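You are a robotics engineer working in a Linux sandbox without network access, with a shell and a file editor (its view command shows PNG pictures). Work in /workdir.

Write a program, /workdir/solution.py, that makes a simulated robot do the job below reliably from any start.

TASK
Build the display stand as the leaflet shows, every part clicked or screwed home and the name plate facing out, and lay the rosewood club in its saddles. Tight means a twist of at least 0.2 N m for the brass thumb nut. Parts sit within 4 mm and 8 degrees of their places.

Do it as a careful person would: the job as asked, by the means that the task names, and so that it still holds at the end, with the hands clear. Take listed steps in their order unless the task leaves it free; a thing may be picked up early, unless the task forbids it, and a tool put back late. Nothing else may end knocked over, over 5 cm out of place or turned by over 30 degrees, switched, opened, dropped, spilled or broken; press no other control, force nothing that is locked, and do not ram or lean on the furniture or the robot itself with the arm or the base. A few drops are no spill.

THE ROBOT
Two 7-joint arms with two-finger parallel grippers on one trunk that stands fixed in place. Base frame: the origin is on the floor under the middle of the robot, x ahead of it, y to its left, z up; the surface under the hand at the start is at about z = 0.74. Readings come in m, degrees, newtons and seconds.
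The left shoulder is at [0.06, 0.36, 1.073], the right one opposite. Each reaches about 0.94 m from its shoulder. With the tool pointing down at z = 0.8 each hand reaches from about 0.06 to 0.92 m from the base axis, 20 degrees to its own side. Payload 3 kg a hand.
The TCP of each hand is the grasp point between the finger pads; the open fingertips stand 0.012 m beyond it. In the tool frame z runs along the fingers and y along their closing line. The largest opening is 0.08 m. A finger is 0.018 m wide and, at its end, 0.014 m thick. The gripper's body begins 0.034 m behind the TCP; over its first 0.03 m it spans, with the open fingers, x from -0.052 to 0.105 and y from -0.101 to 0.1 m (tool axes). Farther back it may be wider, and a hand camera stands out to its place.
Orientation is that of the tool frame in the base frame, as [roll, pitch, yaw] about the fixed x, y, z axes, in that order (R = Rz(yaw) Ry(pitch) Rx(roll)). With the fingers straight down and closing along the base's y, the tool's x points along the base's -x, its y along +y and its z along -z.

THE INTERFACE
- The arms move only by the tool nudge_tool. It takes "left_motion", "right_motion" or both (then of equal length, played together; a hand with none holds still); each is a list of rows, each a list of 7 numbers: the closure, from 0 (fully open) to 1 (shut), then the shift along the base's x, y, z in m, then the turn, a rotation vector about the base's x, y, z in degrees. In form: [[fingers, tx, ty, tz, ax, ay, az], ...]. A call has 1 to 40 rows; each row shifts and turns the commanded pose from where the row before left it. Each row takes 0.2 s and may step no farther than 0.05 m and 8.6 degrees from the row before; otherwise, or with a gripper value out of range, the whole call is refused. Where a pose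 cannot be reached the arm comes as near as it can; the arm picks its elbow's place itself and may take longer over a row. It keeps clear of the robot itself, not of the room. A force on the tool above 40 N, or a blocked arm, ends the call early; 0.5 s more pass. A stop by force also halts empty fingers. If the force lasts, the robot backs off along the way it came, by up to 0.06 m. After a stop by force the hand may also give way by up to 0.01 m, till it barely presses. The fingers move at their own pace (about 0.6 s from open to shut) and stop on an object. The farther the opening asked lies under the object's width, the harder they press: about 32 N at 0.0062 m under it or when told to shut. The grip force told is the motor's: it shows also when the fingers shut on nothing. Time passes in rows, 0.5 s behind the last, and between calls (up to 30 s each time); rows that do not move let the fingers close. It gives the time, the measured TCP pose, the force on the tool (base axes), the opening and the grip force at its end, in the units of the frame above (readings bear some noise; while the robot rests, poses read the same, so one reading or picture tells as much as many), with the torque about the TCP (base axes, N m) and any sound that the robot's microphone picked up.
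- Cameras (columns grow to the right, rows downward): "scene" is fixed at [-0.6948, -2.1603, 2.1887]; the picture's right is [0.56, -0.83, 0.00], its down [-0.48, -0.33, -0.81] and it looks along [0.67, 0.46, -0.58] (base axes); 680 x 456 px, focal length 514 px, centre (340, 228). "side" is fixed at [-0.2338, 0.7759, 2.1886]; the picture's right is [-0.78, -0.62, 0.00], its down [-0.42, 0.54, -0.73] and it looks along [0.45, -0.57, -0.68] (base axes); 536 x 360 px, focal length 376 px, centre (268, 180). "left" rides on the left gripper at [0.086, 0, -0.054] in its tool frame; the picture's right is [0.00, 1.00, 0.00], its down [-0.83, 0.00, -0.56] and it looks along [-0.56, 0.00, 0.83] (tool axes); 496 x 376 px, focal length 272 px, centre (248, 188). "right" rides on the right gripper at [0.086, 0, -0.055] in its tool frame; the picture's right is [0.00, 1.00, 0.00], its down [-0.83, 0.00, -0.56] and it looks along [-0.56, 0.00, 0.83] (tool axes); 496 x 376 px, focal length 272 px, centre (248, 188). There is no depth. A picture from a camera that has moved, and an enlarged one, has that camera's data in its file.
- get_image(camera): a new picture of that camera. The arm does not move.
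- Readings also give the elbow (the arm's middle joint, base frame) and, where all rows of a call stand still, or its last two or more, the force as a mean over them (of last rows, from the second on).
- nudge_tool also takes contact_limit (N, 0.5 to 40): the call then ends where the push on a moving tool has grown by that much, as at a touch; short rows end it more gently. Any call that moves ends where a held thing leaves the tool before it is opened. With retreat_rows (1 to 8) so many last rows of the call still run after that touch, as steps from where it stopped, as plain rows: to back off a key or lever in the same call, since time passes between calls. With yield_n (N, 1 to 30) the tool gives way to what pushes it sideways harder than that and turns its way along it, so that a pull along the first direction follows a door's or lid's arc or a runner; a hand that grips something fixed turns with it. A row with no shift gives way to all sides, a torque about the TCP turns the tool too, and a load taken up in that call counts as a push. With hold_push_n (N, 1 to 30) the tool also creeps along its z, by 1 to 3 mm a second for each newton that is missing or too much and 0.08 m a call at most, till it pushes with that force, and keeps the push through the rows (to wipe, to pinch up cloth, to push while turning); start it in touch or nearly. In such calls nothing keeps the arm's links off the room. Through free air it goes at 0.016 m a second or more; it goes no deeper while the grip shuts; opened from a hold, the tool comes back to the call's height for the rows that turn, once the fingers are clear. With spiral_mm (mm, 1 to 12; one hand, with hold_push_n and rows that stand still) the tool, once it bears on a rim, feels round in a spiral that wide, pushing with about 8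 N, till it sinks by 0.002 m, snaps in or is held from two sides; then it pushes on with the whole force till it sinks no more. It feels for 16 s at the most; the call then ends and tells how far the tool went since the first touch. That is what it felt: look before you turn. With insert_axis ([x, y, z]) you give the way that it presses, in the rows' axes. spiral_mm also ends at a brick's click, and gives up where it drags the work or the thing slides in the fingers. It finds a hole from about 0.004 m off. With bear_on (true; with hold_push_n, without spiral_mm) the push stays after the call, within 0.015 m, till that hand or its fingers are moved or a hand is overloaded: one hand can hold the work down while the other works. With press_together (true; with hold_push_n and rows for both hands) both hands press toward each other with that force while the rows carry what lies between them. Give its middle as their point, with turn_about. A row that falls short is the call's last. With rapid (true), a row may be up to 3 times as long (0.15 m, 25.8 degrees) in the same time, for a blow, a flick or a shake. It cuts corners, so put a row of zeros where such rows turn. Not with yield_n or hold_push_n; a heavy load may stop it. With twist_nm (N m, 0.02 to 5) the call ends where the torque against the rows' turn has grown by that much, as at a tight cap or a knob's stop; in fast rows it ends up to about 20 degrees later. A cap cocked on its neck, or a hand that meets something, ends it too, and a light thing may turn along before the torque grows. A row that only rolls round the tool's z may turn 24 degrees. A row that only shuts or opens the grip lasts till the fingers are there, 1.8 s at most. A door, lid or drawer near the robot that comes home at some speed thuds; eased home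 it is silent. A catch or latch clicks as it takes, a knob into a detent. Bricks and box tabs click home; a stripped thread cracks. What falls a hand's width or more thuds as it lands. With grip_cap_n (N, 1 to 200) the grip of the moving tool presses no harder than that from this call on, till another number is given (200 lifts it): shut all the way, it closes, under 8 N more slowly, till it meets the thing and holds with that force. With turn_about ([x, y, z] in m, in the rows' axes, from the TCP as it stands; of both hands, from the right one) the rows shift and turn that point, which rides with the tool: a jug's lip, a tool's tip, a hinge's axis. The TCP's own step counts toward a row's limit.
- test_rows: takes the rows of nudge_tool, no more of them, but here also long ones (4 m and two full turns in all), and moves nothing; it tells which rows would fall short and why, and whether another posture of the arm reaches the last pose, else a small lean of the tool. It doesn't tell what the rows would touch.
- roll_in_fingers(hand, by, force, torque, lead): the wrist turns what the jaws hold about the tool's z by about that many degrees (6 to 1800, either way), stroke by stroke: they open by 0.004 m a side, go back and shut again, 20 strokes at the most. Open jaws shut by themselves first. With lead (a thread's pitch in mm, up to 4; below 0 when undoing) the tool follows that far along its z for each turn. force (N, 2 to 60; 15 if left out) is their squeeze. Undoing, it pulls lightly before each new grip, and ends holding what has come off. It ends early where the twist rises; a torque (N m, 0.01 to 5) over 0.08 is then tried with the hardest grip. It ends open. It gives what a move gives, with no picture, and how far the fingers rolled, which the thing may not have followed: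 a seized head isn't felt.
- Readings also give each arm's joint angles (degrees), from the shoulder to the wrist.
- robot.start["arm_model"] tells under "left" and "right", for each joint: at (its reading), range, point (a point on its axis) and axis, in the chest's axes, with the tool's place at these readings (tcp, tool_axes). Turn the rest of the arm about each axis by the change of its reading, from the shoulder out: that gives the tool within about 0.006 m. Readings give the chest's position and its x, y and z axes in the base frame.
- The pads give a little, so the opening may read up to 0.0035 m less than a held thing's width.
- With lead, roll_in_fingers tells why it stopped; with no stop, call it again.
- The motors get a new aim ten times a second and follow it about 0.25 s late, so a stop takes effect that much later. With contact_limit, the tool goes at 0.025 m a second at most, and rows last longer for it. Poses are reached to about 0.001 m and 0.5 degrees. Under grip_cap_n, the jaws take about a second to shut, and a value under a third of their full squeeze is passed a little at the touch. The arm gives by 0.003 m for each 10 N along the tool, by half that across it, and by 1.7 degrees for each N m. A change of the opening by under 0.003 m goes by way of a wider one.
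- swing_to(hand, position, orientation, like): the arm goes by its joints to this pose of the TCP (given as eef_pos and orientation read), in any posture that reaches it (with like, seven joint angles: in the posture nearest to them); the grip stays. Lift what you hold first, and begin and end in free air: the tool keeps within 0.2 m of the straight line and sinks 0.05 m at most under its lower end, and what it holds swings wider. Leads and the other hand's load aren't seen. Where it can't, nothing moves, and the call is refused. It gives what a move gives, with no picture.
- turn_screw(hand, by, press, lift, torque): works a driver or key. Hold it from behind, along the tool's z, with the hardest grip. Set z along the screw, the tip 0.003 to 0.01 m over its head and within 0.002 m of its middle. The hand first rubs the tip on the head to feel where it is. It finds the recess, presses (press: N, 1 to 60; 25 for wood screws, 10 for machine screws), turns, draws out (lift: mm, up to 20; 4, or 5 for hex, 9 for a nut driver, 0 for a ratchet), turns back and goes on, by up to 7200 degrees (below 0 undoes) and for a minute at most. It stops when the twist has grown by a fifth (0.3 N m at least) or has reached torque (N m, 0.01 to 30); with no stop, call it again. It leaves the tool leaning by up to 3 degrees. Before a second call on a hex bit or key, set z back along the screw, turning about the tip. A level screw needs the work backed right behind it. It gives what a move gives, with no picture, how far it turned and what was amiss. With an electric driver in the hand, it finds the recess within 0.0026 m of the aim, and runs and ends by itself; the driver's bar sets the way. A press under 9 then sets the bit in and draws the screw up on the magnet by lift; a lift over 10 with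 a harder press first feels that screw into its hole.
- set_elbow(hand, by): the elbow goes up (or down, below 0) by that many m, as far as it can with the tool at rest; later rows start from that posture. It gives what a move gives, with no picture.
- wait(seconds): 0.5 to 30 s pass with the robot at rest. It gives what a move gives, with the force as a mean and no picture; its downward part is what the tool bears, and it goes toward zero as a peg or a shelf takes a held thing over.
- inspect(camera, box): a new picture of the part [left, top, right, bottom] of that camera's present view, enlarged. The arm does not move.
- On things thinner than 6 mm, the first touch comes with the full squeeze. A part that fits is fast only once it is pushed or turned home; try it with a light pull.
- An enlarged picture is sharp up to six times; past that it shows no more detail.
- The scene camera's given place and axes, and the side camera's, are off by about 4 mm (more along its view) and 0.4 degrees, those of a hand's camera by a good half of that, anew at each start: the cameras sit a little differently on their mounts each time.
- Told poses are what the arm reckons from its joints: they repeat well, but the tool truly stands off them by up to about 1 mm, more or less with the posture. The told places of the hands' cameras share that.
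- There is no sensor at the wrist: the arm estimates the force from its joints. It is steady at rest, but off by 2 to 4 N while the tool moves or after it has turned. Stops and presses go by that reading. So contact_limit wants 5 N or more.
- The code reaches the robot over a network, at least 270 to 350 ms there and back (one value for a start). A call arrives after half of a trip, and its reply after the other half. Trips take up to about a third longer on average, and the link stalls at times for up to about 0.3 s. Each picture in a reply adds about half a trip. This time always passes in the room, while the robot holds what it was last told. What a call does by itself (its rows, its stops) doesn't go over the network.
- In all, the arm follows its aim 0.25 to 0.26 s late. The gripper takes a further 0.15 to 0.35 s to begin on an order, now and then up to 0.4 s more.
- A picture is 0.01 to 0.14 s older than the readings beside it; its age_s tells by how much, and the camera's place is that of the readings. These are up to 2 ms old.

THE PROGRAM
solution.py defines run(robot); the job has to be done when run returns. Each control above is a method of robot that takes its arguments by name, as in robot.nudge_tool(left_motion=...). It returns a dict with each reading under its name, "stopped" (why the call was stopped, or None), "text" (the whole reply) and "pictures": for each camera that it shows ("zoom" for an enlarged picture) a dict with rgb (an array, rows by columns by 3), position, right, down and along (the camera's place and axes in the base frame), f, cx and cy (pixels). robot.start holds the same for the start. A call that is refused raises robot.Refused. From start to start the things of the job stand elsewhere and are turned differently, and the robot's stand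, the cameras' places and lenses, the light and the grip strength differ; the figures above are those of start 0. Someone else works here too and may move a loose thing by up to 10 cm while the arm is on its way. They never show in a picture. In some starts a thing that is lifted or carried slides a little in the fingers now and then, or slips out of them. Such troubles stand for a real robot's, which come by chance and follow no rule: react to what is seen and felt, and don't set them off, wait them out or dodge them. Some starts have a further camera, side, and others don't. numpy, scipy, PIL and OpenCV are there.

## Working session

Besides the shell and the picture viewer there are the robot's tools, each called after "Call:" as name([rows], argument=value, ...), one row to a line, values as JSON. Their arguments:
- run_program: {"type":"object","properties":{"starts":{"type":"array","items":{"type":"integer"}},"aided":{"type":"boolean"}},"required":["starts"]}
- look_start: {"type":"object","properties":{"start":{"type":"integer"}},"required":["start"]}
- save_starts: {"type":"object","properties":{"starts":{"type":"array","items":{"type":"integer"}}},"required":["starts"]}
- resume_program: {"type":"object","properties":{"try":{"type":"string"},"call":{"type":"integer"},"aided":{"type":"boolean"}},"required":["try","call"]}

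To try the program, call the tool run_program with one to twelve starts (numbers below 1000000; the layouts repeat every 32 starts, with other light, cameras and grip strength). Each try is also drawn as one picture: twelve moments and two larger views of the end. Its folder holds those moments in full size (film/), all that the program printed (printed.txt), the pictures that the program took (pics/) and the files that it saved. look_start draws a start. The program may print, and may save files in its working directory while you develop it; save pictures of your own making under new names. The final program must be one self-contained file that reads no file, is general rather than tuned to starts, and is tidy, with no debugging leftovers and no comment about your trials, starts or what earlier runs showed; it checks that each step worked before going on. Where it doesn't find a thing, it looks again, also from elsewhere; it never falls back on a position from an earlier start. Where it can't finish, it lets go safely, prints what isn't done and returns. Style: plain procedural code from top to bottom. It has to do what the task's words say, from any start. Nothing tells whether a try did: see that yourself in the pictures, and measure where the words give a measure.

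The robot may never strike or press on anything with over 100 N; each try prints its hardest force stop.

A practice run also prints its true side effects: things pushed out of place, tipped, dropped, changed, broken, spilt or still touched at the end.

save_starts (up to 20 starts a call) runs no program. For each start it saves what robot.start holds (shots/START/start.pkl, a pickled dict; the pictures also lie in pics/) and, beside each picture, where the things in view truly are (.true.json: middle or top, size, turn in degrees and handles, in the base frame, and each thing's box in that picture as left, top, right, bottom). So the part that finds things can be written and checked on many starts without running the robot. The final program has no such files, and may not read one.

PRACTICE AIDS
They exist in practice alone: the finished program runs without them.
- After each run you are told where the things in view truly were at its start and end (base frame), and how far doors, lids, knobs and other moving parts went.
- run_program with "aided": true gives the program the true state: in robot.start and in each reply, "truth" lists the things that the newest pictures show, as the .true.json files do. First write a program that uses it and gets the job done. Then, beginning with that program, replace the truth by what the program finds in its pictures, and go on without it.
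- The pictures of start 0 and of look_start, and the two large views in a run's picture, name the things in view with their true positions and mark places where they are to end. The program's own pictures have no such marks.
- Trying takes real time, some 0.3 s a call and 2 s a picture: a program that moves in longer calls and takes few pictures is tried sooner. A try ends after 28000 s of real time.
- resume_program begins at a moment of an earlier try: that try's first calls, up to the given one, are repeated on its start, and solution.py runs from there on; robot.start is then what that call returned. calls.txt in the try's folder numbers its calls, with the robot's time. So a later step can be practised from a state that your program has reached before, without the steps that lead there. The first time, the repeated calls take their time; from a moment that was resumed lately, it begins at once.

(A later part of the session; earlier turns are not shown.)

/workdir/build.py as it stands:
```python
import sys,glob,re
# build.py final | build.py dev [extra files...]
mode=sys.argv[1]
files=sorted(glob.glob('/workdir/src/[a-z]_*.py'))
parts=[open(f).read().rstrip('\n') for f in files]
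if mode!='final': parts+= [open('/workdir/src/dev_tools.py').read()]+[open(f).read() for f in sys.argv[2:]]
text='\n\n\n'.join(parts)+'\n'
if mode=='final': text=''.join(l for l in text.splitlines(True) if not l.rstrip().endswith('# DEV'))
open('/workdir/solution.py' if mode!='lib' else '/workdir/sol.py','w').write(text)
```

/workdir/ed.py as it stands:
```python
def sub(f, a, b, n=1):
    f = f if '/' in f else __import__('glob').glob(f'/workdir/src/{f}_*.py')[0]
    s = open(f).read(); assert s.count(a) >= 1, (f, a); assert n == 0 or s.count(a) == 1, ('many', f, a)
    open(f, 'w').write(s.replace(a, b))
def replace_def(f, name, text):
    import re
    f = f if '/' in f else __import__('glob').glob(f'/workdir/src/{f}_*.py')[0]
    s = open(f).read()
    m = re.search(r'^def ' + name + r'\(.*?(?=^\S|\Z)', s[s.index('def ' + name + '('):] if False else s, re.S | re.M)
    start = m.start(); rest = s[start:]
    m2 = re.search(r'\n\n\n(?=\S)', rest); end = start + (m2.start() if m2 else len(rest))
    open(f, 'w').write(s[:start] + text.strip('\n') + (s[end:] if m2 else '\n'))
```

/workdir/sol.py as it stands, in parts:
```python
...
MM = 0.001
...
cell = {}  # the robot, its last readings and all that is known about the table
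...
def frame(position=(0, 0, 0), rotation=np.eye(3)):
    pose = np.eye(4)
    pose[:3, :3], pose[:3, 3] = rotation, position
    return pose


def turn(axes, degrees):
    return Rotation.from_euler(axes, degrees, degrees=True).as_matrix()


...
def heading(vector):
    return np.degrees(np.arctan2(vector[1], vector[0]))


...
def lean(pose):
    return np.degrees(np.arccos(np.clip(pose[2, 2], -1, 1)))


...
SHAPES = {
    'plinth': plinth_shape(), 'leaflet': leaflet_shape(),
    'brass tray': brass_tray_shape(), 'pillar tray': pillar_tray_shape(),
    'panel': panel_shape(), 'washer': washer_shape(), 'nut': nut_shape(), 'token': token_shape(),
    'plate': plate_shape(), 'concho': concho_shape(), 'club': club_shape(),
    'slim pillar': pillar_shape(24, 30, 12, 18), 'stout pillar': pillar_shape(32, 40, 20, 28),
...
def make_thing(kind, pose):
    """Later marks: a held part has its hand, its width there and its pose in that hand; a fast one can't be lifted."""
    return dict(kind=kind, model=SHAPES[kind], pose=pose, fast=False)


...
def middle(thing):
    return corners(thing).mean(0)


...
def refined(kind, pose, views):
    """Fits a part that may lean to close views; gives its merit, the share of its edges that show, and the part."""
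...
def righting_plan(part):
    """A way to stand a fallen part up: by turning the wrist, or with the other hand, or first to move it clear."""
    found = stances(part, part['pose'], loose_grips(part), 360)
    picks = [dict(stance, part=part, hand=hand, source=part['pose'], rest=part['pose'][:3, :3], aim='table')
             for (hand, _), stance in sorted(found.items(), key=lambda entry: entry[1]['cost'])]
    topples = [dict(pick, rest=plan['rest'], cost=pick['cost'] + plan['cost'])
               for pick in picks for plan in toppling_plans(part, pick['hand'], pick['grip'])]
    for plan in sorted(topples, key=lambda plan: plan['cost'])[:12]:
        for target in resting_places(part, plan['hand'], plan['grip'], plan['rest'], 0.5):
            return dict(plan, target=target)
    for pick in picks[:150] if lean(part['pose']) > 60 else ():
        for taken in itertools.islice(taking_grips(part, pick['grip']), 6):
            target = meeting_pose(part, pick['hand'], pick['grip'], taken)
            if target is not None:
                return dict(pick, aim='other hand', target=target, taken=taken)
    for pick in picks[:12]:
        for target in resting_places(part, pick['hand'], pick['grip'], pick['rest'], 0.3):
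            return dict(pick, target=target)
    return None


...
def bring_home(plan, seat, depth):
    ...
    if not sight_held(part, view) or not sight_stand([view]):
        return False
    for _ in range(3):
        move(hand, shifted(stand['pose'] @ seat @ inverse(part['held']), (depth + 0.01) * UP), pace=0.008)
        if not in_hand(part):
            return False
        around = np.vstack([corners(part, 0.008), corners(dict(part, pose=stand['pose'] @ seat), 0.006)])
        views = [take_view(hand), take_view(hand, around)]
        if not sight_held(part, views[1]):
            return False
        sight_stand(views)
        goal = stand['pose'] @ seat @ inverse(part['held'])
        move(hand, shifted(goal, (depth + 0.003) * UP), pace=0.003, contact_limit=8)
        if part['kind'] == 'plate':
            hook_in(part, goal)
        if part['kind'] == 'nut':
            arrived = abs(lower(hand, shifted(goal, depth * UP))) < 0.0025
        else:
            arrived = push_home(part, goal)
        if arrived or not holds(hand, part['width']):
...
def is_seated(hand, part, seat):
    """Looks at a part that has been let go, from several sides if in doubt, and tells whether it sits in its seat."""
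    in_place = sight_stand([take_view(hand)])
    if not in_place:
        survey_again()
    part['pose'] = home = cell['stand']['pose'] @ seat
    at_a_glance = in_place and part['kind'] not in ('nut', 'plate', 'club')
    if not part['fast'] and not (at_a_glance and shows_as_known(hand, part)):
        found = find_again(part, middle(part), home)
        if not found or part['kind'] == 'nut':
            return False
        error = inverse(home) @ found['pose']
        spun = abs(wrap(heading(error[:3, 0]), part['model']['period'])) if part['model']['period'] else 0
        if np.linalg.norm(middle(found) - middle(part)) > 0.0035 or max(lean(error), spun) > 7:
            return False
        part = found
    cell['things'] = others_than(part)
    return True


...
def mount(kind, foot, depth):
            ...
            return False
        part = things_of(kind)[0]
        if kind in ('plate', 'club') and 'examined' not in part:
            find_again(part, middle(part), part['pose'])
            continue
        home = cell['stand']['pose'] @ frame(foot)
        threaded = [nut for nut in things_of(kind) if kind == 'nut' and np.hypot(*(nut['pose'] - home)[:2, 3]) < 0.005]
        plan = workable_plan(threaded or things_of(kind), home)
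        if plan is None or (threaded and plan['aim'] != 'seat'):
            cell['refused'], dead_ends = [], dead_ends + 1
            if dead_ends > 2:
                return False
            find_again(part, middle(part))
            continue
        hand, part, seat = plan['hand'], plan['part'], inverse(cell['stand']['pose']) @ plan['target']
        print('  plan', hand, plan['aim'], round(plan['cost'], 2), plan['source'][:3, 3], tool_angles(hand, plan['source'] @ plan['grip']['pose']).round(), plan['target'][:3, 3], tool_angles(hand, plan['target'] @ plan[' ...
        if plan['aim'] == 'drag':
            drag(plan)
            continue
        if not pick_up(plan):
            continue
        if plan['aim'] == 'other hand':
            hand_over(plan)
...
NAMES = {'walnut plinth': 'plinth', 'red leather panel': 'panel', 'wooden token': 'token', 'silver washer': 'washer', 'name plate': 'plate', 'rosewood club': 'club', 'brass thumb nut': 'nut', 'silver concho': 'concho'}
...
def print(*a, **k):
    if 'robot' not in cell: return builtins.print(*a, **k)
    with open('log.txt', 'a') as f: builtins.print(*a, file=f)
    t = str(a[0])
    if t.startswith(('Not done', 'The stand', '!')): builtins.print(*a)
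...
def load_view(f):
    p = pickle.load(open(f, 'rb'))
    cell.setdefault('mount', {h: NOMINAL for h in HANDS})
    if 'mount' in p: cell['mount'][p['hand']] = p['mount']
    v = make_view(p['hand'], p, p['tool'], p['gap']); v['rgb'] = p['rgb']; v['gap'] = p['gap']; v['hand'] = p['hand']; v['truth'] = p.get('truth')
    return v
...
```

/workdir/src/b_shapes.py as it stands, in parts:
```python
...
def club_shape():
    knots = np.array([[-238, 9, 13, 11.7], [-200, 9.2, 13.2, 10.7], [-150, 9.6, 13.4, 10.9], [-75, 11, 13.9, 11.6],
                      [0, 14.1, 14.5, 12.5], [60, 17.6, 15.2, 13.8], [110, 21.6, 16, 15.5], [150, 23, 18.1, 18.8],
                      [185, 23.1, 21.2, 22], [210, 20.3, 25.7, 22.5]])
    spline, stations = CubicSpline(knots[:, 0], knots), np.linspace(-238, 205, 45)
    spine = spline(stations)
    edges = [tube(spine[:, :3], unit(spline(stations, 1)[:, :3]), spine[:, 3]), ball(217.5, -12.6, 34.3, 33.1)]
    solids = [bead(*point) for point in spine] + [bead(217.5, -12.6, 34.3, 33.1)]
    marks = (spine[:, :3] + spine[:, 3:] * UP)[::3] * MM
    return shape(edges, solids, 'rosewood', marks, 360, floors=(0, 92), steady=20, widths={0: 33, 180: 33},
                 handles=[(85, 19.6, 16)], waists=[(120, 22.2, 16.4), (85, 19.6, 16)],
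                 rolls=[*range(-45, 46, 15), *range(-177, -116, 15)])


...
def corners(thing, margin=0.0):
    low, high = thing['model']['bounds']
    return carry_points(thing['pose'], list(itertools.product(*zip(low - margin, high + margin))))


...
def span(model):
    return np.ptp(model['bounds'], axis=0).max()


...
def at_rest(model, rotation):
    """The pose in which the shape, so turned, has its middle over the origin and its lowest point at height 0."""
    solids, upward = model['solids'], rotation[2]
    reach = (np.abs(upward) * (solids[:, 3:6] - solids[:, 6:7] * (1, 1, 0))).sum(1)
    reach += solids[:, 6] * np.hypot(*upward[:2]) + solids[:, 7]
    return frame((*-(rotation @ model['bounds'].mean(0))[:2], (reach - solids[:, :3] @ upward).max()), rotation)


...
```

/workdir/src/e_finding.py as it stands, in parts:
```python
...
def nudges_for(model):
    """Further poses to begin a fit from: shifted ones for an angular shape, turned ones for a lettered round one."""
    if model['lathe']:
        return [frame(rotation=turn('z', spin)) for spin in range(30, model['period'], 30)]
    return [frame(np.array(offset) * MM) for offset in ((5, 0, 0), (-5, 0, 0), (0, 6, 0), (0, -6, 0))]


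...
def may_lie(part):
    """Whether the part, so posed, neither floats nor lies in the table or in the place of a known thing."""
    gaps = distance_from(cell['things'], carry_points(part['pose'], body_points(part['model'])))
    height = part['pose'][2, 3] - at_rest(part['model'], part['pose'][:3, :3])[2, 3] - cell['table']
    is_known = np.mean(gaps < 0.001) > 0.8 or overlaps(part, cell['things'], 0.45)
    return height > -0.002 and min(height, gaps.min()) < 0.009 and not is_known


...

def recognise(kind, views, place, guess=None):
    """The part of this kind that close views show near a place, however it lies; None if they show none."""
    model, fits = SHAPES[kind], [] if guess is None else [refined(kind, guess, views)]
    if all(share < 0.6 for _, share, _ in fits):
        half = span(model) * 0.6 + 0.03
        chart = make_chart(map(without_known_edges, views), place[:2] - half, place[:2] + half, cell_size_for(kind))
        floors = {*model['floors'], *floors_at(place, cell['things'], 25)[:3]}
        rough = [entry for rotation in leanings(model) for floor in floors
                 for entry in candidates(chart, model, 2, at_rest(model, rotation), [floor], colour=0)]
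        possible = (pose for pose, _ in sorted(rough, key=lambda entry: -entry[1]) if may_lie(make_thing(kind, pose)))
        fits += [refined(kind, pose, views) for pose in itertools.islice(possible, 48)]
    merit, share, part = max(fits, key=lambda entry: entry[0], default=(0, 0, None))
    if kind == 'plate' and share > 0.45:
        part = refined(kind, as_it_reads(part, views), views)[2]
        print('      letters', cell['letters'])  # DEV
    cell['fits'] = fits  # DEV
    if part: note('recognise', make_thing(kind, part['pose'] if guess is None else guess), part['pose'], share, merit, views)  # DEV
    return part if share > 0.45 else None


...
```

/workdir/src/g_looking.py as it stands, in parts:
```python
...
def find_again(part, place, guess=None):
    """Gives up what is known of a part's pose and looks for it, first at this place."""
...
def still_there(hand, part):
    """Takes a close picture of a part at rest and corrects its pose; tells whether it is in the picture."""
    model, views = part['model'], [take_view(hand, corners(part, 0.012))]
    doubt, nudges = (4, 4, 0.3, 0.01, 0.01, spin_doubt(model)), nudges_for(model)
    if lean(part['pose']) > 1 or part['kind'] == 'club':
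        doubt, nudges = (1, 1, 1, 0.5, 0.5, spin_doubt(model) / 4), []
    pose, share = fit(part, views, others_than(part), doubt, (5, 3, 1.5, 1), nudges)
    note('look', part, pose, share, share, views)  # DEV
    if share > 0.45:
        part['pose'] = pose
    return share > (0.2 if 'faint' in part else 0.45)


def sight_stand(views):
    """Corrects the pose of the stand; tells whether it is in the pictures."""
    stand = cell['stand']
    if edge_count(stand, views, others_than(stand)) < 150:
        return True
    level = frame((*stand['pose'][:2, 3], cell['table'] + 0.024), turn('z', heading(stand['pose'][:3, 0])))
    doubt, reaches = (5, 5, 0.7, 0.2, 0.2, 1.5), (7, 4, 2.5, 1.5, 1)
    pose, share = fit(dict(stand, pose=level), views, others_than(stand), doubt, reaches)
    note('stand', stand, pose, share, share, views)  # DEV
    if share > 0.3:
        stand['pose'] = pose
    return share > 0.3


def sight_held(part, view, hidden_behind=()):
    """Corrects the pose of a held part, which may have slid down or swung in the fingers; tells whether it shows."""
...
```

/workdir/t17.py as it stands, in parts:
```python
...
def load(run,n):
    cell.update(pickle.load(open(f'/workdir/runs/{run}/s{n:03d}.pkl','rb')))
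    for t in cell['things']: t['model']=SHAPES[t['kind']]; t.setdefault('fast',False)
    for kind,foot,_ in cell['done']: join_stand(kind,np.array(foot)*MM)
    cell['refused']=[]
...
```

```bash
cd /workdir && grep -v "again\|recognise" runs/033_start130/log.txt | cut -c1-210 | head -90
```

```text
STEP club (-23.5, 8.5, 68) 600.6 19:12:06
   snapshot 254 
  plan left other hand 0.0 [0.452  0.1993 0.7892] [-106.   -0.   -0.] [0.4305 0.0312 1.037 ] [-224.  -63.   43.] 84
      look club v100 share 0.71 rating 0.71 moved [-0.2  1.4 -0.5] [-0.2  0.3  0.1]
      look club v101 share 0.63 rating 0.63 moved [ 0.1  0.1 -0. ] [-0.  -0.1  0. ]
    carry 109 heights [82, 94, 134, 128, 113, 98, 90, 94, 97, 99, 102, 105, 108, 115, 118, 121, 124, 133, 143, 144, 141, 126, 127, 127, 133, 135, 160, 190]
    #268 639.5 12:46 nudge l  [485.   -5.3 849. ] F [-1.3  1.1  1.6] gap 0.0 | stopped in row 9 (left hand): the held thing left the tool
    short [ 0.1145 -0.0261 -0.081 ] [-30.2753 -26.9846 -57.4557] [-1.3  1.1  1.6]
! SLIPPED club 268 [ 0.485  -0.0053  0.849 ] 0.0
        truth walnut plinth [0.662, 0.117, 0.764] yaw -110.0 tilt 0
        truth rosewood club [0.602, -0.022, 0.769] yaw -166.0 tilt 154
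        truth slim pillar [0.733, 0.277, 0.79] yaw 70.0 tilt 0
        truth stout pillar [0.613, -0.052, 0.79] yaw -110.0 tilt 0
        truth small saddle [0.733, 0.277, 0.832] yaw 70.0 tilt 0
        truth large saddle [0.613, -0.052, 0.832] yaw -110.0 tilt 0
        truth leaflet [0.917, 0.114, 0.873] yaw -90.0 tilt 0
! examine club [0.5869 0.0074] (array([ 0.6005, -0.0073,  0.7989]), 160)
   snapshot 274 
  plan right other hand 0.0 [ 0.6005 -0.0073  0.7989] [15.  0.  0.] [ 0.4195 -0.0325  1.034 ] [180.  -0. -80.] 80
      look club v106 share 0.58 rating 0.58 moved [ 0.4 -1.   0.5] [ 0.2 -0.1 -0.1]
      look club v107 share 0.65 rating 0.65 moved [ 0.1 -0.1  0.3] [ 0.2 -0.4 -0.1]
    carry 121 heights [181, 173, 156, 146, 145, 144, 144, 144, 143, 143, 137, 153, 133, 107, 107, 94, 79, 80, 85, 89, 94, 98, 102, 106, 109, 138, 149, 164, 204, 244, 274]
    #287 711.4 14:24 nudge r  [481.5 -24.8 921.8] F [-0.5  0.8 -4.2] gap 36.0 | heard: pop
        truth large saddle [0.62, -0.054, 0.835] yaw -109.0 tilt 15
    #298 754.7 15:04 nudge l contac=7 [ 506.9   -7.5 1017.5] F [-0.6 -1.4 -0.7] gap 41.7 | stopped in row 9 (left hand): TOUCH
    carry 141 heights [273, 243, 203, 163, 151, 151, 142, 104, 100, 96, 93, 89, 79, 77, 77, 78, 76, 98, 138, 151, 153, 151, 156, 157, 157, 135, 95, 81, 101, 71, 72, 73, 75, 77, 79, 80]
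        truth large saddle [0.748, -0.127, 0.757] yaw -126.0 tilt 175
        truth rosewood club [0.777, -0.386, 0.754] yaw -162.0 tilt 146
! examine club [ 0.7795 -0.394 ] (array([ 0.7737, -0.3679,  0.784 ]), 148)
   snapshot 317 
  plan right other hand 0.01 [ 0.7737 -0.3679  0.784 ] [ 18. -10.  -0.] [ 0.4178 -0.031   1.0285] [164.  22. -74.] 70
      look club v116 share 0.72 rating 0.72 moved [0.  0.6 0.1] [ 0. -0. -0.]
      look club v117 share 0.70 rating 0.70 moved [0.3 0.2 0.3] [ 0.  -0.2 -0. ]
    carry 134 heights [86, 82, 77, 71, 72, 73, 77, 86, 88, 92, 129, 127, 121, 120, 120, 117, 99, 88, 93, 94, 94, 93, 97, 97, 97, 97, 108, 148, 165, 171, 171, 172, 199, 239]
    #332 891.6 17:20 nudge r  [ 518.9 -241.4  844.1] F [ 0.7  0.1 -2.5] gap 0.0 | stopped in row 25 (right hand): the held thing left the tool
    short [-0.0075 -0.2397 -0.1347] [ 39.2963 -26.5829  78.4817] [ 0.7  0.1 -2.5]
! SLIPPED club 332 [ 0.5189 -0.2414  0.8441] 0.0
        truth silver washer [0.732, -0.007, 0.744] yaw 109.0 tilt 0
        truth rosewood club [0.57, -0.129, 0.793] yaw -134.0 tilt 9
        truth brass thumb nut [0.728, -0.117, 0.748] yaw -31.0 tilt 0
        truth large saddle [0.736, -0.086, 0.756] yaw -143.0 tilt 172
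! examine club [ 0.544 -0.126] (array([ 0.5705, -0.1278,  0.7582]), 6)
   snapshot 338 
  plan right seat 0.18 [ 0.5705 -0.1278  0.7582] [46. -7.  5.] [0.6018 0.1616 0.8322] [ 89. -10.   0.] 0
      look club v122 share 0.53 rating 0.53 moved [-0.1  0.7 -0. ] [-0.1 -0.1  0.1]
      look club v123 share 0.26 rating 0.26 moved [-0.1  0.3  0.1] [-0.  -0.  -0.1]
! examine club [ 0.5713 -0.1317] (array([ 0.5706, -0.1263,  0.7592]), 9)
   snapshot 356 
  plan left seat 0.21 [ 0.5706 -0.1263  0.7592] [-135.   -3.   -1.] [0.6018 0.1616 0.8322] [-91.   0.   8.] 0
      look club v133 share 0.44 rating 0.44 moved [ 0.   1.  -0.1] [ 0.   0.1 -0. ]
! examine club [ 0.5723 -0.1311] (array([ 0.5706, -0.126 ,  0.7592]), 8)
   snapshot 375 
  plan left seat 0.21 [ 0.5706 -0.126   0.7592] [-135.   -3.    1.] [0.6018 0.1616 0.8322] [-91.   0.   8.] 0
      look club v143 share 0.39 rating 0.39 moved [-0.2  1.7 -0. ] [-0.   0.1  0.1]
      look club v144 share 0.50 rating 0.50 moved [-0.4  2.3 -0.2] [-0.1  0.3  0.2]
    carry 51 heights [151, 152, 151, 150, 152, 152, 152, 151, 150, 152, 167, 169, 168]
      stand plinth v147 share 0.13 rating 0.13 moved [-1.1  4.4 -0.3] [ 0.1  0.1 -1.3]
    lowered [-0.3 -0.6 -4.5]
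        truth rosewood club [0.57, 0.163, 0.783] yaw -95.0 tilt 59
      stand plinth v148 share 0.11 rating 0.11 moved [-0.2  3.3 -0.5] [ 0.1  0.1 -1.2]
! examine club [0.6785 0.1365] None
! examine club [0.382 0.036] (array([0.5911, 0.1654, 0.7619]), 26)
   snapshot 490 
  plan left seat 0.44 [0.5911 0.1654 0.7619] [-95.   3.  18.] [0.679  0.1368 0.832 ] [-110.   -0.   -8.] 0
      look club v197 share 0.19 rating 0.19 moved [ 0.1 -1.1  0.3] [ 0.1 -0.1 -0. ]
! examine club [0.5763 0.1678] (array([0.5944, 0.1567, 0.7578]), 46)
   snapshot 507 
  plan left seat 2.46 [0.5944 0.1567 0.7578] [-95.   5.  30.] [0.679  0.1368 0.832 ] [-110.   -0.  -16.] 0
      look club v207 share 0.44 rating 0.44 moved [-0.   0.6 -0.2] [-0.1  0.2  0.1]
! examine club [0.5708 0.1604] (array([0.5944, 0.1556, 0.7578]), 47)
   snapshot 525 
  plan left table 0.0 [0.5944 0.1556 0.7578] [-96.   0.  -0.] [0.4459 0.1343 0.7548] [-96.   0.  -0.] 47
      look club v217 share 0.53 rating 0.53 moved [ 0.3 -0.2  0.7] [ 0.  -0.1  0. ]
      look club v218 share 0.48 rating 0.48 moved [-0.1 -0.6  0.5] [ 0.1 -0.5 -0. ]
    carry 15 heights [168, 144, 105, 104]
        truth rosewood club [0.435, 0.14, 0.774] yaw -96.0 tilt 0
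! examine club [0.4217 0.1378] (array([0.4301, 0.1461, 0.7476]), 4)
   snapshot 548 
  plan left seat 0.0 [0.4301 0.1461 0.7476] [-94.  -2.  -3.] [0.679  0.1368 0.832 ] [-110.   -0.    0.] 0
      look club v223 share 0.34 rating 0.34 moved [-0.1  0.4  0.3] [-0.  -0.3 -0. ]
! examine club [0.4314 0.1442] (array([0.4341, 0.1443, 0.7434]), 1)
   snapshot 566 
  plan left seat 0.0 [0.4341 0.1443 0.7434] [-95.  -1.  -0.] [0.679  0.1368 0.832 ] [-110.   -0.    0.] 0
      look club v233 share 0.43 rating 0.43 moved [-0.  -0.2  0.4] [-0.  -0.4 -0.1]
! examine club [0.434  0.1431] (array([0.435 , 0.1446, 0.7437]), 1)
   snapshot 584 
  plan left seat 0.0 [0.435  0.1446 0.7437] [-95.  -1.   0.] [0.679  0.1368 0.832 ] [-110.   -0.    0.] 0
      look club v243 share 0.41 rating 0.41 moved [-0.2 -0.6  0.2] [ 0.1 -0.3 -0.1]
      look club v244 share 0.42 rating 0.42 moved [-0.1 -0.6  0.1] [ 0.1 -0.2 -0.1]
    carry 27 heights [64, 72, 112, 152, 159, 159, 163]
```

View /workdir/runs/033_start130/film.png

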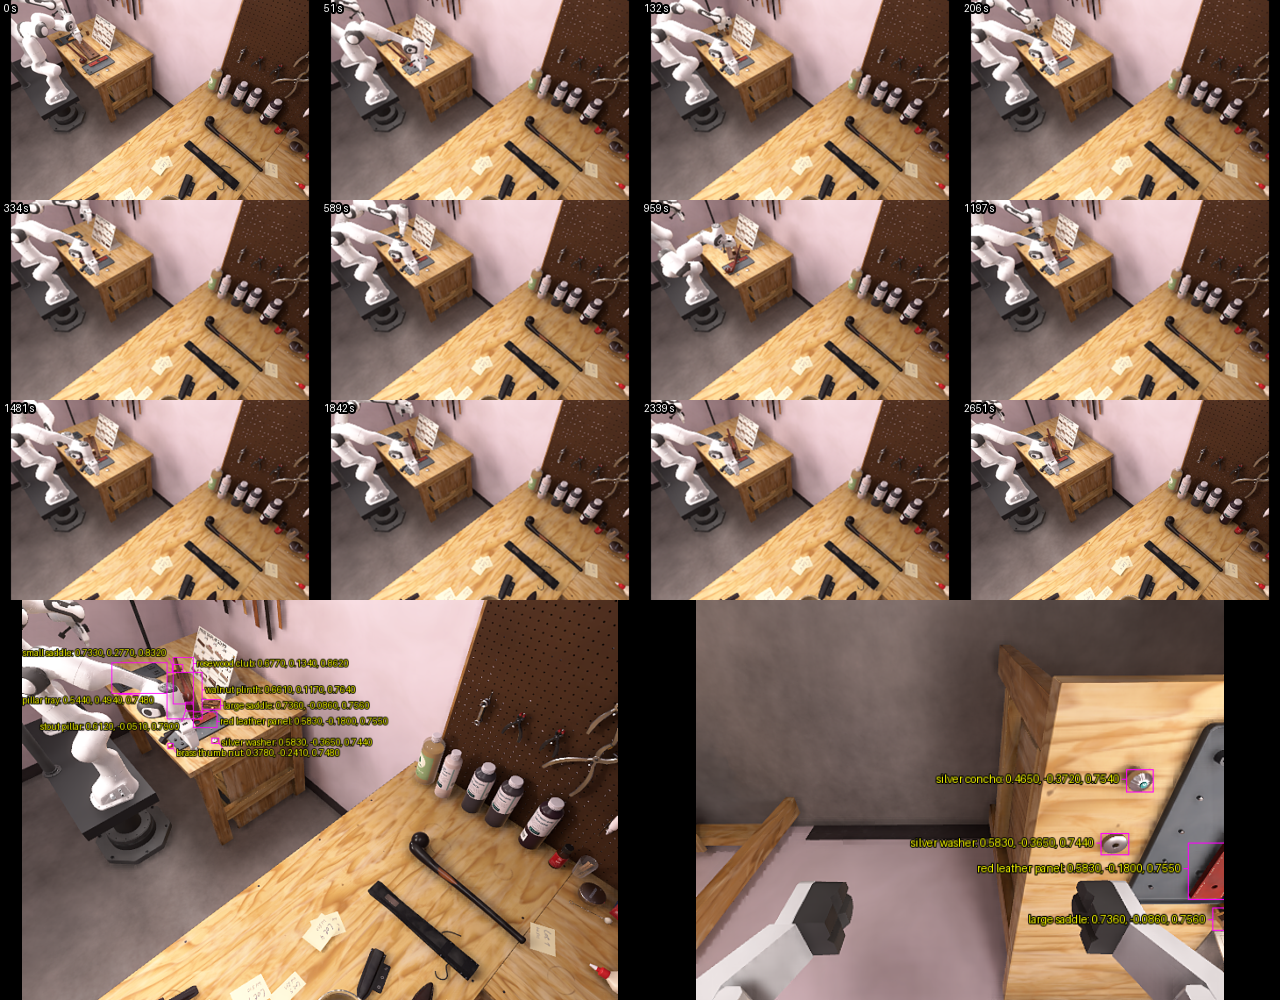

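```bash
cd /workdir && for r in 032_start130 032_start152 032_start137 032_start143 032_start149 030_start102 030_start103 030_start104 030_start98 030_start92 030_start96; do echo == $r; grep -E "club" runs/$r/log.txt | grep -v "STEP\|SUBSET\|again" | cut -c1-130 | head -7; done 2>&1 | cut -c1-125 | head -80; python - <<'E'
import glob,re,numpy as np
S=[]
for f in glob.glob('/workdir/runs/03[012]*/log.txt'):
    S+=[float(m) for m in re.findall(r'stand plinth v\d+ share (\S+)',open(f).read())]
print(len(S),np.sort(S)[:25])
E
```

```text
== 032_start130
    club [459.2 122.1 740. ] -90.0 (0.67, 0.77)
      recognise club v62 share 0.56 rating 164.20 moved [-21.6  -3.2   4. ] [0.1 1.2 0.9]
! examine club [0.4589 0.1217] (array([0.4559, 0.1437, 0.744 ]), 1)
      look club v63 share 0.46 rating 0.46 moved [-0.2  0.1  0.2] [-0.  -0.2 -0. ]
      look club v64 share 0.41 rating 0.41 moved [-0.3  0.2 -0.1] [ 0.   0.1 -0.1]
      recognise club v73 share 0.55 rating 153.44 moved [ 1.1  3.1 -5.7] [ 0.7 -1.1 -0.9]
! examine club [0.4556 0.1429] (array([0.4591, 0.1429, 0.7385]), 1)
== 032_start152
    club [558.  -31.8 740.1] -90.1 (0.65, 0.77)
      recognise club v68 share 0.65 rating 226.61 moved [-21.8  -0.8  -1.1] [ 1.8 -0.2 -0. ]
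! examine club [ 0.5577 -0.0322] (array([ 0.5572, -0.01  ,  0.739 ]), 2)
      look club v69 share 0.78 rating 0.78 moved [ 0.8  0.4 -0.6] [-0.1  0.1 -0.1]
      look club v70 share 0.82 rating 0.82 moved [-0.1  0.6 -0.4] [-0.1  0.1 -0.1]
! TEST DROP club [ 0.6955 -0.069   0.9038] 0.244
! SLIPPED club 214 [ 0.7554 -0.0559  0.9   ] 0.0
== 032_start137
    club [500.7 -16.9 740.3] -90.4 (0.81, 1.07)
      recognise club v97 share 0.72 rating 246.01 moved [ 0.1 -0.3 -0.4] [-0.7 -0.  -0.1]
! examine club [ 0.5004 -0.0174] (array([ 0.5003, -0.0171,  0.7399]), 1)
      look club v98 share 0.73 rating 0.73 moved [ 0.4 -0.   0. ] [-0.   0.1 -0. ]
      look club v99 share 0.78 rating 0.78 moved [-0.3  0.2  0.2] [0.1 0.5 0. ]
! TEST DROP club [ 0.6626 -0.0456  0.9016] 0.263
! SLIPPED club 306 [ 0.6824 -0.0524  0.9018] 0.0
== 032_start143
    club [457.2 140.3 739.7] -90.1 (0.84, 1.05)
      recognise club v86 share 0.80 rating 313.86 moved [-0.   0.7 -1.3] [ 0.6 -0.1 -0.1]
! examine club [0.4569 0.1398] (array([0.4579, 0.1403, 0.7384]), 1)
      look club v87 share 0.81 rating 0.81 moved [0.6 0.3 0.1] [-0.   0.1 -0. ]
      look club v88 share 0.71 rating 0.71 moved [-0.1 -0.1  0.2] [0.1 0.4 0. ]
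! TEST DROP club [0.525  0.0607 0.8812] 0.173
! SLIPPED club 245 [0.6307 0.0726 0.9006] 0.0
== 032_start149
    club [578.7 152.4 740. ] -91.8 (0.75, 0.91)
      recognise club v96 share 0.74 rating 281.37 moved [ 1.5 -0.2 -1.2] [ 0.1 -0.1 -0.2]
! examine club [0.5784 0.1519] (array([0.5784, 0.1508, 0.7389]), 0)
      look club v97 share 0.81 rating 0.81 moved [ 0.2  0.7 -0. ] [-0.   0.1 -0. ]
      look club v98 share 0.72 rating 0.72 moved [-0.4 -0.1  0.3] [0.1 0.4 0. ]
! TEST DROP club [0.6288 0.0659 0.8319] 0.133
! SLIPPED club 287 [0.7916 0.0659 0.9025] 0.0
== 030_start102
    club [540.1  -5.8 740. ] -89.9 (0.83, 1.01)
      recognise club v201 share 0.71 rating 235.05 moved [ 0.7  2.5 -1.6] [ 5.5 -0.3  0.1]
! examine club [ 0.5398 -0.0063] (array([ 0.5426, -0.0065,  0.7384]), 5)
      look club v202 share 0.88 rating 0.88 moved [-0.5 -1.  -0.4] [ 0.   0.2 -0.2]
      look club v203 share 0.90 rating 0.90 moved [-0.1  0.  -0.3] [-0.   0.2 -0.2]
        truth rosewood club [0.726, 0.0, 0.866] yaw -88.0 tilt 0
      recognise club v216 share 0.66 rating 232.31 moved [ 0.8 -0.4 -1.9] [ 0.3 -0.3 -0.1]
== 030_start103
    club [608.1  -9.2 740.6] -90.1 (0.8, 1.05)
      recognise club v133 share 0.79 rating 279.24 moved [-1.2 -0.8  1.8] [-0.8  0.1 -0.1]
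! examine club [ 0.6078 -0.0097] (array([ 0.6073, -0.0081,  0.7423]), 1)
      look club v134 share 0.85 rating 0.85 moved [-0.6  0.2 -0.8] [-0.1  0.4 -0. ]
      look club v135 share 0.89 rating 0.89 moved [ 0.3  0.2 -0.3] [-0.   0.1 -0.1]
        truth rosewood club [0.79, 0.004, 0.866] yaw -85.0 tilt 3
      recognise club v148 share 0.60 rating 193.91 moved [-1.   3.5  2. ] [ 3.3 -0.4  0.1]
== 030_start104
    club [451.9  45.3 739.9] -90.7 (0.81, 0.99)
      recognise club v146 share 0.55 rating 153.35 moved [-0.4 -3.7  2.7] [-0.5  1.   1. ]
! examine club [0.4516 0.0449] (array([0.4482, 0.0457, 0.7426]), 1)
      look club v147 share 0.47 rating 0.47 moved [ 0.5  0.4 -0. ] [-0.   0.1  0. ]
      look club v148 share 0.35 rating 0.35 moved [ 0.   0.4 -0.5] [-0.1  0.3 -0. ]
      recognise club v157 share 0.42 rating 72.28 moved [-1.1  9.2  4.8] [21.7 -0.5  0.1]
! examine club [0.4486 0.0441] None
== 030_start98
    club [458.4 140.8 739.7] -90.0 (0.84, 0.97)
      recognise club v208 share 0.69 rating 242.63 moved [-1.  -1.1  1.2] [-0.  -0.  -0.1]
! examine club [0.4581 0.1404] (array([0.4573, 0.1418, 0.7409]), 0)
      look club v209 share 0.71 rating 0.71 moved [-0.1  0.1 -0.4] [-0.1  0.1 -0. ]
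      look club v210 share 0.78 rating 0.78 moved [ 0.2  0.1 -0.4] [-0.1  0.4  0. ]
        truth rosewood club [0.603, 0.16, 0.866] yaw -91.0 tilt 0
      recognise club v223 share 0.64 rating 213.11 moved [-0.4  1.6  0.8] [ 1.1 -0.1 -0.2]
== 030_start92
    club [574.6  -6.5 740.8] -92.5 (0.84, 0.98)
Not done: large saddle, club
! JUDGE ['large saddle off [-502.9  -49.5  -75.2] tilt 0 spin 2.0', 'club off [  28.2 -183.1  -91.1] tilt 0 spin -1.0']
== 030_start96
    club [506.8  -8.4 740.2] -90.2 (0.83, 1.07)
        truth rosewood club [0.34, -0.116, 0.776] yaw -41.0 tilt 8
        truth rosewood club [0.337, -0.116, 0.776] yaw -41.0 tilt 7
397 [0.17 0.38 0.5  0.52 0.52 0.52 0.54 0.54 0.55 0.55 0.56 0.56 0.56 0.56
 0.57 0.57 0.57 0.58 0.58 0.59 0.59 0.59 0.6  0.6  0.6 ]
```

```bash
cd /workdir && cat > t26.py <<'E'
from sol import *
import glob,sys
def cases(kinds,pattern='runs/03[012]*/n*_recognise.pkl'):
    for f in sorted(glob.glob(pattern)):
        n=pickle.load(open(f,'rb')); kind=n['thing']['kind']
        if kind not in kinds: continue
        d=os.path.dirname(f); last=pickle.load(open(f"{d}/v{n['views'][-1]:03d}.pkl",'rb'))
        T=[t for v in n['views'] for t in pickle.load(open(f"{d}/v{v:03d}.pkl",'rb'))['truth'] or [] if NAMES.get(t['name'],t['name'])==kind and 'yaw' in t]
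        T=[t for t in T if np.linalg.norm(t['centre'][:2]-middle(n['thing'])[:2])<0.04]
        if T: yield d,f,n,T[-1]
def prep(d,n):
    cell.clear(); cell.update(table=n['table'],things=[o for o in n['others']])
    for t in cell['things']:
        if t['kind']!='plinth': t['model']=SHAPES[t['kind']]
    return [dict(load_view(f"{d}/v{v:03d}.pkl"),n=999) for v in n['views']]
def err(pose,t,kind='club'):
    e=(middle(make_thing(kind,pose))-t['centre'])@turn('z',t['yaw'])*1e3
    return f"{e.round(1)} lean {lean(pose):.0f}/{t['tilt']}"
if __name__=='__main__':
  for d,f,n,t in cases(['club']):
    if t['tilt']>20: continue
    views=prep(d,n); g=frame((*t['centre'][:2],t['centre'][2]-0.0337),turn('z',t['yaw']))
    m,s,p=refined('club',g,views)
    print(f[9:-14],len(views),'was',round(n['share'],2),err(n['pose'],t),'| from truth',round(s,2),err(p['pose'],t),t['centre'][2],flush=True)
E
python build.py lib; python t26.py
```

```text
start102/n201 9 was 0.71 [ 0.8 -0.8 -2.7] lean 5/0 | from truth 0 [ 0.8 -0.  -2.7] lean 1/0 0.774
start102/n216 9 was 0.66 [ 0.3 -0.2 -2.7] lean 0/0 | from truth 0.66 [ 0.2 -0.3 -2.6] lean 0/0 0.866
start103/n133 9 was 0.79 [-1.4 -0.6  1.4] lean 1/0 | from truth 0.79 [-1.4 -0.6  1.4] lean 1/0 0.774
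start103/n148 9 was 0.6 [-2.4 -1.6  1.8] lean 3/3 | from truth 0.59 [-2.4 -1.5  1.7] lean 3/3 0.866
start104/n146 9 was 0.55 [-0.6 -3.8  1.7] lean 1/0 | from truth 0 [-0.7 -0.2 -1.9] lean 0/0 0.774
start104/n157 9 was 0.42 [-1.3 -6.4  4. ] lean 21/0 | from truth 0 [-0.9 -0.2 -2.2] lean 1/0 0.774
start104/n178 3 was 0.82 [-0.5 -0.9 -2.3] lean 2/0 | from truth 0.82 [-0.5 -0.9 -2.3] lean 2/0 0.774
start104/n193 9 was 0.67 [-0.6 -0.3 -1.5] lean 1/0 | from truth 0.67 [ 0.2 -0.6 -1.8] lean 0/0 0.866
start98/n208 9 was 0.69 [-1.3 -1.  -0. ] lean 0/0 | from truth 0.69 [-1.4 -1.  -0. ] lean 0/0 0.774
start98/n223 9 was 0.64 [-0.9 -0.8 -0.4] lean 1/0 | from truth 0.63 [-0.9 -0.8 -0.4] lean 1/0 0.866
start130/n062 9 was 0.56 [-2.6 -2.5  3.1] lean 1/0 | from truth 0.57 [-2.5  1.  -1. ] lean 2/0 0.774
start130/n073 9 was 0.55 [-2.5  0.3 -2.4] lean 1/0 | from truth 0.54 [-2.5  0.3 -2.3] lean 1/0 0.774
start137/n097 9 was 0.72 [ 0.5  0.4 -1. ] lean 1/0 | from truth 0.72 [ 0.5  0.5 -1. ] lean 1/0 0.774
start143/n086 9 was 0.8 [ 0.1 -0.7 -2.5] lean 1/0 | from truth 0.8 [ 0.1 -0.7 -2.5] lean 1/0 0.774
start143/n091 3 was 0.41 [-5.4 17.1 22.4] lean 5/0 | from truth 0 [ 0.6 -1.1 -3.4] lean 2/0 0.774
start143/n112 3 was 0.8 [ 0.2  0.9 -2.2] lean 1/0 | from truth 0 [ 0.2  1.  -2.2] lean 1/0 0.774
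start143/n127 9 was 0.68 [ 0.3  0.8 -2.2] lean 1/0 | from truth 0.68 [ 0.3  0.7 -2.2] lean 1/0 0.866
start149/n096 9 was 0.74 [ 0.6 -0.9 -2. ] lean 0/0 | from truth 0.74 [ 0.6 -0.9 -2. ] lean 0/0 0.774
start149/n101 3 was 0.41 [-15.  -12.2  29.4] lean 63/0 | from truth 0.89 [-0.6 -1.2 -0.9] lean 1/0 0.774
start149/n122 3 was 0.85 [ 0.4 -1.  -2. ] lean 1/0 | from truth 0 [-0.4 -0.3 -1.4] lean 2/0 0.774
start149/n137 9 was 0.71 [-0.7 -1.2 -1.4] lean 1/0 | from truth 0.71 [-0.7 -1.2 -1.4] lean 1/0 0.866
start152/n068 9 was 0.65 [ 0.3 -2.1 -1.9] lean 2/0 | from truth 0 [ 0.3 -1.2 -1.5] lean 2/0 0.774
```

```bash
cd /workdir && python - <<'E'
from ed import *
sub('e',"return height > -0.002 and min(height, gaps.min()) < 0.009 and not is_known","return height > -0.003 - 0.008 * span(part['model']) and min(height, gaps.min()) < 0.009 and not is_known")
sub('e',"""    return [frame(np.array(offset) * MM) for offset in ((5, 0, 0), (-5, 0, 0), (0, 6, 0), (0, -6, 0))]""",
"""    offsets = [(5, 0, 0), (0, 6, 0)] + [(18, 0, 0)] * int(span(model) > 0.4)
    return [frame(np.array(offset) * way * MM) for offset in offsets for way in (1, -1)]""")
sub('e',"""    cell['fits'] = fits  # DEV
""","""    if share > 0.45:
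        level = frame((*middle(part)[:2], cell['table']), turn('z', heading(part['pose'][:3, 0]))) @ at_rest(model, np.eye(3))
        if lean(part['pose']) < 7 and np.abs(corners(part) - corners(dict(part, pose=level))).max() < 0.015 * span(model):
            part['pose'] = level
    cell['fits'] = fits  # DEV
""")
E
python - <<'E'
import re
s=open('/workdir/src/e_finding.py').read()
a=s.index("    if share > 0.45:\n        level"); b=s.index("    cell['fits'] = fits  # DEV")
s=s[:a]+"""    if kind == 'club' and share > 0.45:
        lay_level(part)
"""+s[b:]
s=s.replace("def recognise(",'''def lay_level(part):
    """Takes a long part to lie flat on the table if it all but does; from afar, heights show less well than that."""
    level = frame((*middle(part)[:2], cell['table']), turn('z', heading(part['pose'][:3, 0])))
    level = level @ at_rest(part['model'], np.eye(3))
    if np.abs(corners(part) - corners(dict(part, pose=level))).max() < 0.007:
        part['pose'] = level


def recognise(''')
open('/workdir/src/e_finding.py','w').write(s)
E
cd /workdir; python - <<'E'
from ed import *
sub('h',"""        if np.linalg.norm(middle(found) - middle(part)) > 0.0035 or max(lean(error), spun) > 7:""",
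"""        offset = (middle(found) - middle(part)) * (1, 1, 0.55 if part['kind'] == 'club' else 1)
        if np.linalg.norm(offset) > 0.0035 or max(lean(error), spun) > 7:""")
sub('h',"""        if not sight_held(part, views[1]):
            return False
        sight_stand(views)
""","""        if not sight_held(part, views[1]) or not sight_stand(views):
            return False
""")
sub('f',"for pick in picks[:150] if lean(part['pose']) > 60 else ():","for pick in picks[:150] if lean(part['pose']) > 60 and part['kind'] != 'club' else ():")
sub('b',"waists=[(120, 22.2, 16.4), (85, 19.6, 16)],\n                 rolls","waists=[(85, 19.6, 16)], rolls")
sub('f',"            return dict(pick, target=target)\n","            return dict(pick, target=target, last_resort=True)\n")
sub('h',"""        if plan is None or (threaded and plan['aim'] != 'seat'):
            cell['refused'], dead_ends = [], dead_ends + 1
            if dead_ends > 2:
                return False
            find_again(part, middle(part))
            continue
""","""        stuck = plan is None or (threaded and plan['aim'] != 'seat')
        dead_ends += bool(stuck or 'last_resort' in plan)
        if dead_ends > 4:
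            return False
        if stuck:
            cell['refused'] = []
            find_again(part, middle(part))
            continue
""")
E
grep -n "rolls=" src/b_shapes.py; grep -B3 -A3 "stand plinth v.* share 0\.\(17\|38\)" runs/03[012]*/log.txt | cut -c1-220; python build.py lib
cat > t27.py <<'E'
from t26 import *
for d,f,n,t in cases(['club']):
    if t['tilt']>20 or len(n['views'])<9: continue
    views=prep(d,n); t0=time.time(); p=recognise('club',views,middle(n['thing']),n['thing']['pose'])
    print('   >>',f[9:-14],'was',round(n['share'],2),err(n['pose'],t),'| now',round(max(cell['fits'],key=lambda e:e[0])[1],2),p and err(p['pose'],t),round(time.time()-t0),flush=True)
E
python t27.py | grep ">>"
```

```text
149:                 waists=[(x, 0, 4) for x in (0, 35, -35, 70, -70)], rolls=np.arange(-45, 46, 22.5))
181:                 waists=[(x, 0, 20) for x in (0, -25, 25, -47, 47)], rolls=np.arange(0, 360, 22.5))
228:                 handles=[(85, 19.6, 16)], waists=[(85, 19.6, 16)], rolls=[*range(-45, 46, 15), *range(-177, -116, 15)])
runs/030_start77/log.txt-        truth silver washer [0.805, 0.059, 0.776] yaw 18.0 tilt 0
runs/030_start77/log.txt-        truth silver washer [0.817, 0.229, 0.776] yaw 98.0 tilt 0
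runs/030_start77/log.txt-        truth brass thumb nut [0.805, 0.06, 0.789] yaw -97.0 tilt 0
runs/030_start77/log.txt:      stand plinth v60 share 0.17 rating 0.17 moved [ 1.8 -3.1  0.4] [0.3 0.1 0.1]
runs/030_start77/log.txt-    again plinth [-12.6257  -0.9366  -0.0462] (0.7, 0.77)
runs/030_start77/log.txt-    again leaflet [-0.2353 -0.6441 -0.0577] (0.83, 0.98)
runs/030_start77/log.txt-    again brass tray [-1.0467  1.3103  0.1141] (0.63, 0.73)
--
runs/031_start158/log.txt-      held small saddle v107 share 0.84 rating 0.84 moved [ 0.6 -0.7 -0.2] [-0.3  0.3  0.1]
runs/031_start158/log.txt-      stand plinth v107 share 0.56 rating 0.56 moved [ 0.6 -0.2 -0.4] [-0.  -0.2 -0.1]
runs/031_start158/log.txt-      held small saddle v109 share 0.90 rating 0.90 moved [-0.   0.1 -0. ] [-0.  -0.   0.1]
runs/031_start158/log.txt:      stand plinth v109 share 0.38 rating 0.38 moved [-0.9 -0.  -0.1] [ 0.1  0.4 -0.1]
runs/031_start158/log.txt-    #302 932.2 52:56 nudge l contac=6 [603.5 168.8 838.6] F [ 0.1 -0.8 -2.6] gap 57.8 | heard: snap stopped in row 7 (left hand): TOUCH
runs/031_start158/log.txt-    lowered [-0.3 -0.7 -0.2]
runs/031_start158/log.txt-    #303 934.3 52:59 nudge l contac=14 [603.5 168.9 838.5] F [-1.   0.   0.1] gap 57.8 | stopped in row 6 (left hand): TOUCH
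   >> start102/n201 was 0.71 [ 0.8 -0.8 -2.7] lean 5/0 | now 0.75 [ 0.8 -0.   0.3] lean 0/0 0
   >> start102/n216 was 0.66 [ 0.3 -0.2 -2.7] lean 0/0 | now 0.66 [ 0.3 -0.2 -2.7] lean 0/0 0
   >> start103/n133 was 0.79 [-1.4 -0.6  1.4] lean 1/0 | now 0.79 [-1.4 -0.6  0.9] lean 0/0 1
   >> start103/n148 was 0.6 [-2.4 -1.6  1.8] lean 3/3 | now 0.6 [-2.4 -1.6  1.8] lean 3/3 92
   >> start104/n146 was 0.55 [-0.6 -3.8  1.7] lean 1/0 | now 0.75 [-0.7 -0.3  0.2] lean 0/0 0
   >> start104/n157 was 0.42 [-1.3 -6.4  4. ] lean 21/0 | now 0.76 [-0.9 -0.2  0.2] lean 0/0 38
   >> start104/n193 was 0.67 [-0.6 -0.3 -1.5] lean 1/0 | now 0.67 [-0.6 -0.3 -1.5] lean 1/0 0
   >> start98/n208 was 0.69 [-1.3 -1.  -0. ] lean 0/0 | now 0.69 [-1.3 -1.  -0. ] lean 0/0 0
   >> start98/n223 was 0.64 [-0.9 -0.8 -0.4] lean 1/0 | now 0.64 [-0.9 -0.8 -0.4] lean 1/0 0
   >> start130/n062 was 0.56 [-2.6 -2.5  3.1] lean 1/0 | now 0.56 [-2.6 -2.5  3.1] lean 1/0 38
   >> start130/n073 was 0.55 [-2.5  0.3 -2.4] lean 1/0 | now 0.55 [-2.5  0.3  0.3] lean 0/0 39
   >> start137/n097 was 0.72 [ 0.5  0.4 -1. ] lean 1/0 | now 0.72 [0.5 0.4 0.6] lean 0/0 0
   >> start143/n086 was 0.8 [ 0.1 -0.7 -2.5] lean 1/0 | now 0.8 [ 0.1 -0.7 -0. ] lean 0/0 0
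   >> start143/n127 was 0.68 [ 0.3  0.8 -2.2] lean 1/0 | now 0.68 [ 0.3  0.8 -2.2] lean 1/0 0
   >> start149/n096 was 0.74 [ 0.6 -0.9 -2. ] lean 0/0 | now 0.74 [ 0.6 -0.9  0.3] lean 0/0 0
   >> start149/n137 was 0.71 [-0.7 -1.2 -1.4] lean 1/0 | now 0.71 [-0.7 -1.2 -1.4] lean 1/0 0
   >> start152/n068 was 0.65 [ 0.3 -2.1 -1.9] lean 2/0 | now 0.66 [ 0.4 -1.1  0.4] lean 0/0 38
```

```bash
cd /workdir && python - <<'E'
from ed import *
sub('g','''def sight_stand(views):
    """Corrects the pose of the stand; tells whether it is in the pictures."""''','''def sight_stand(views, least=0.3):
    """Corrects the pose of the stand; tells whether at least this share of its edges is in the pictures."""''')
sub('g',"    return share > 0.3\n","    return share > least\n")
sub('h',"not sight_stand(views):","not sight_stand(views, 0.2):")
E
python build.py final; python lint.py | grep -v "unused local"; python build.py dev; rm -rf runs/00* runs/01*; df -h /workdir | tail -1
```

```text
unused globals ['run']
long lines []
/dev/vda        252G  7.5G   74G  10% /
```

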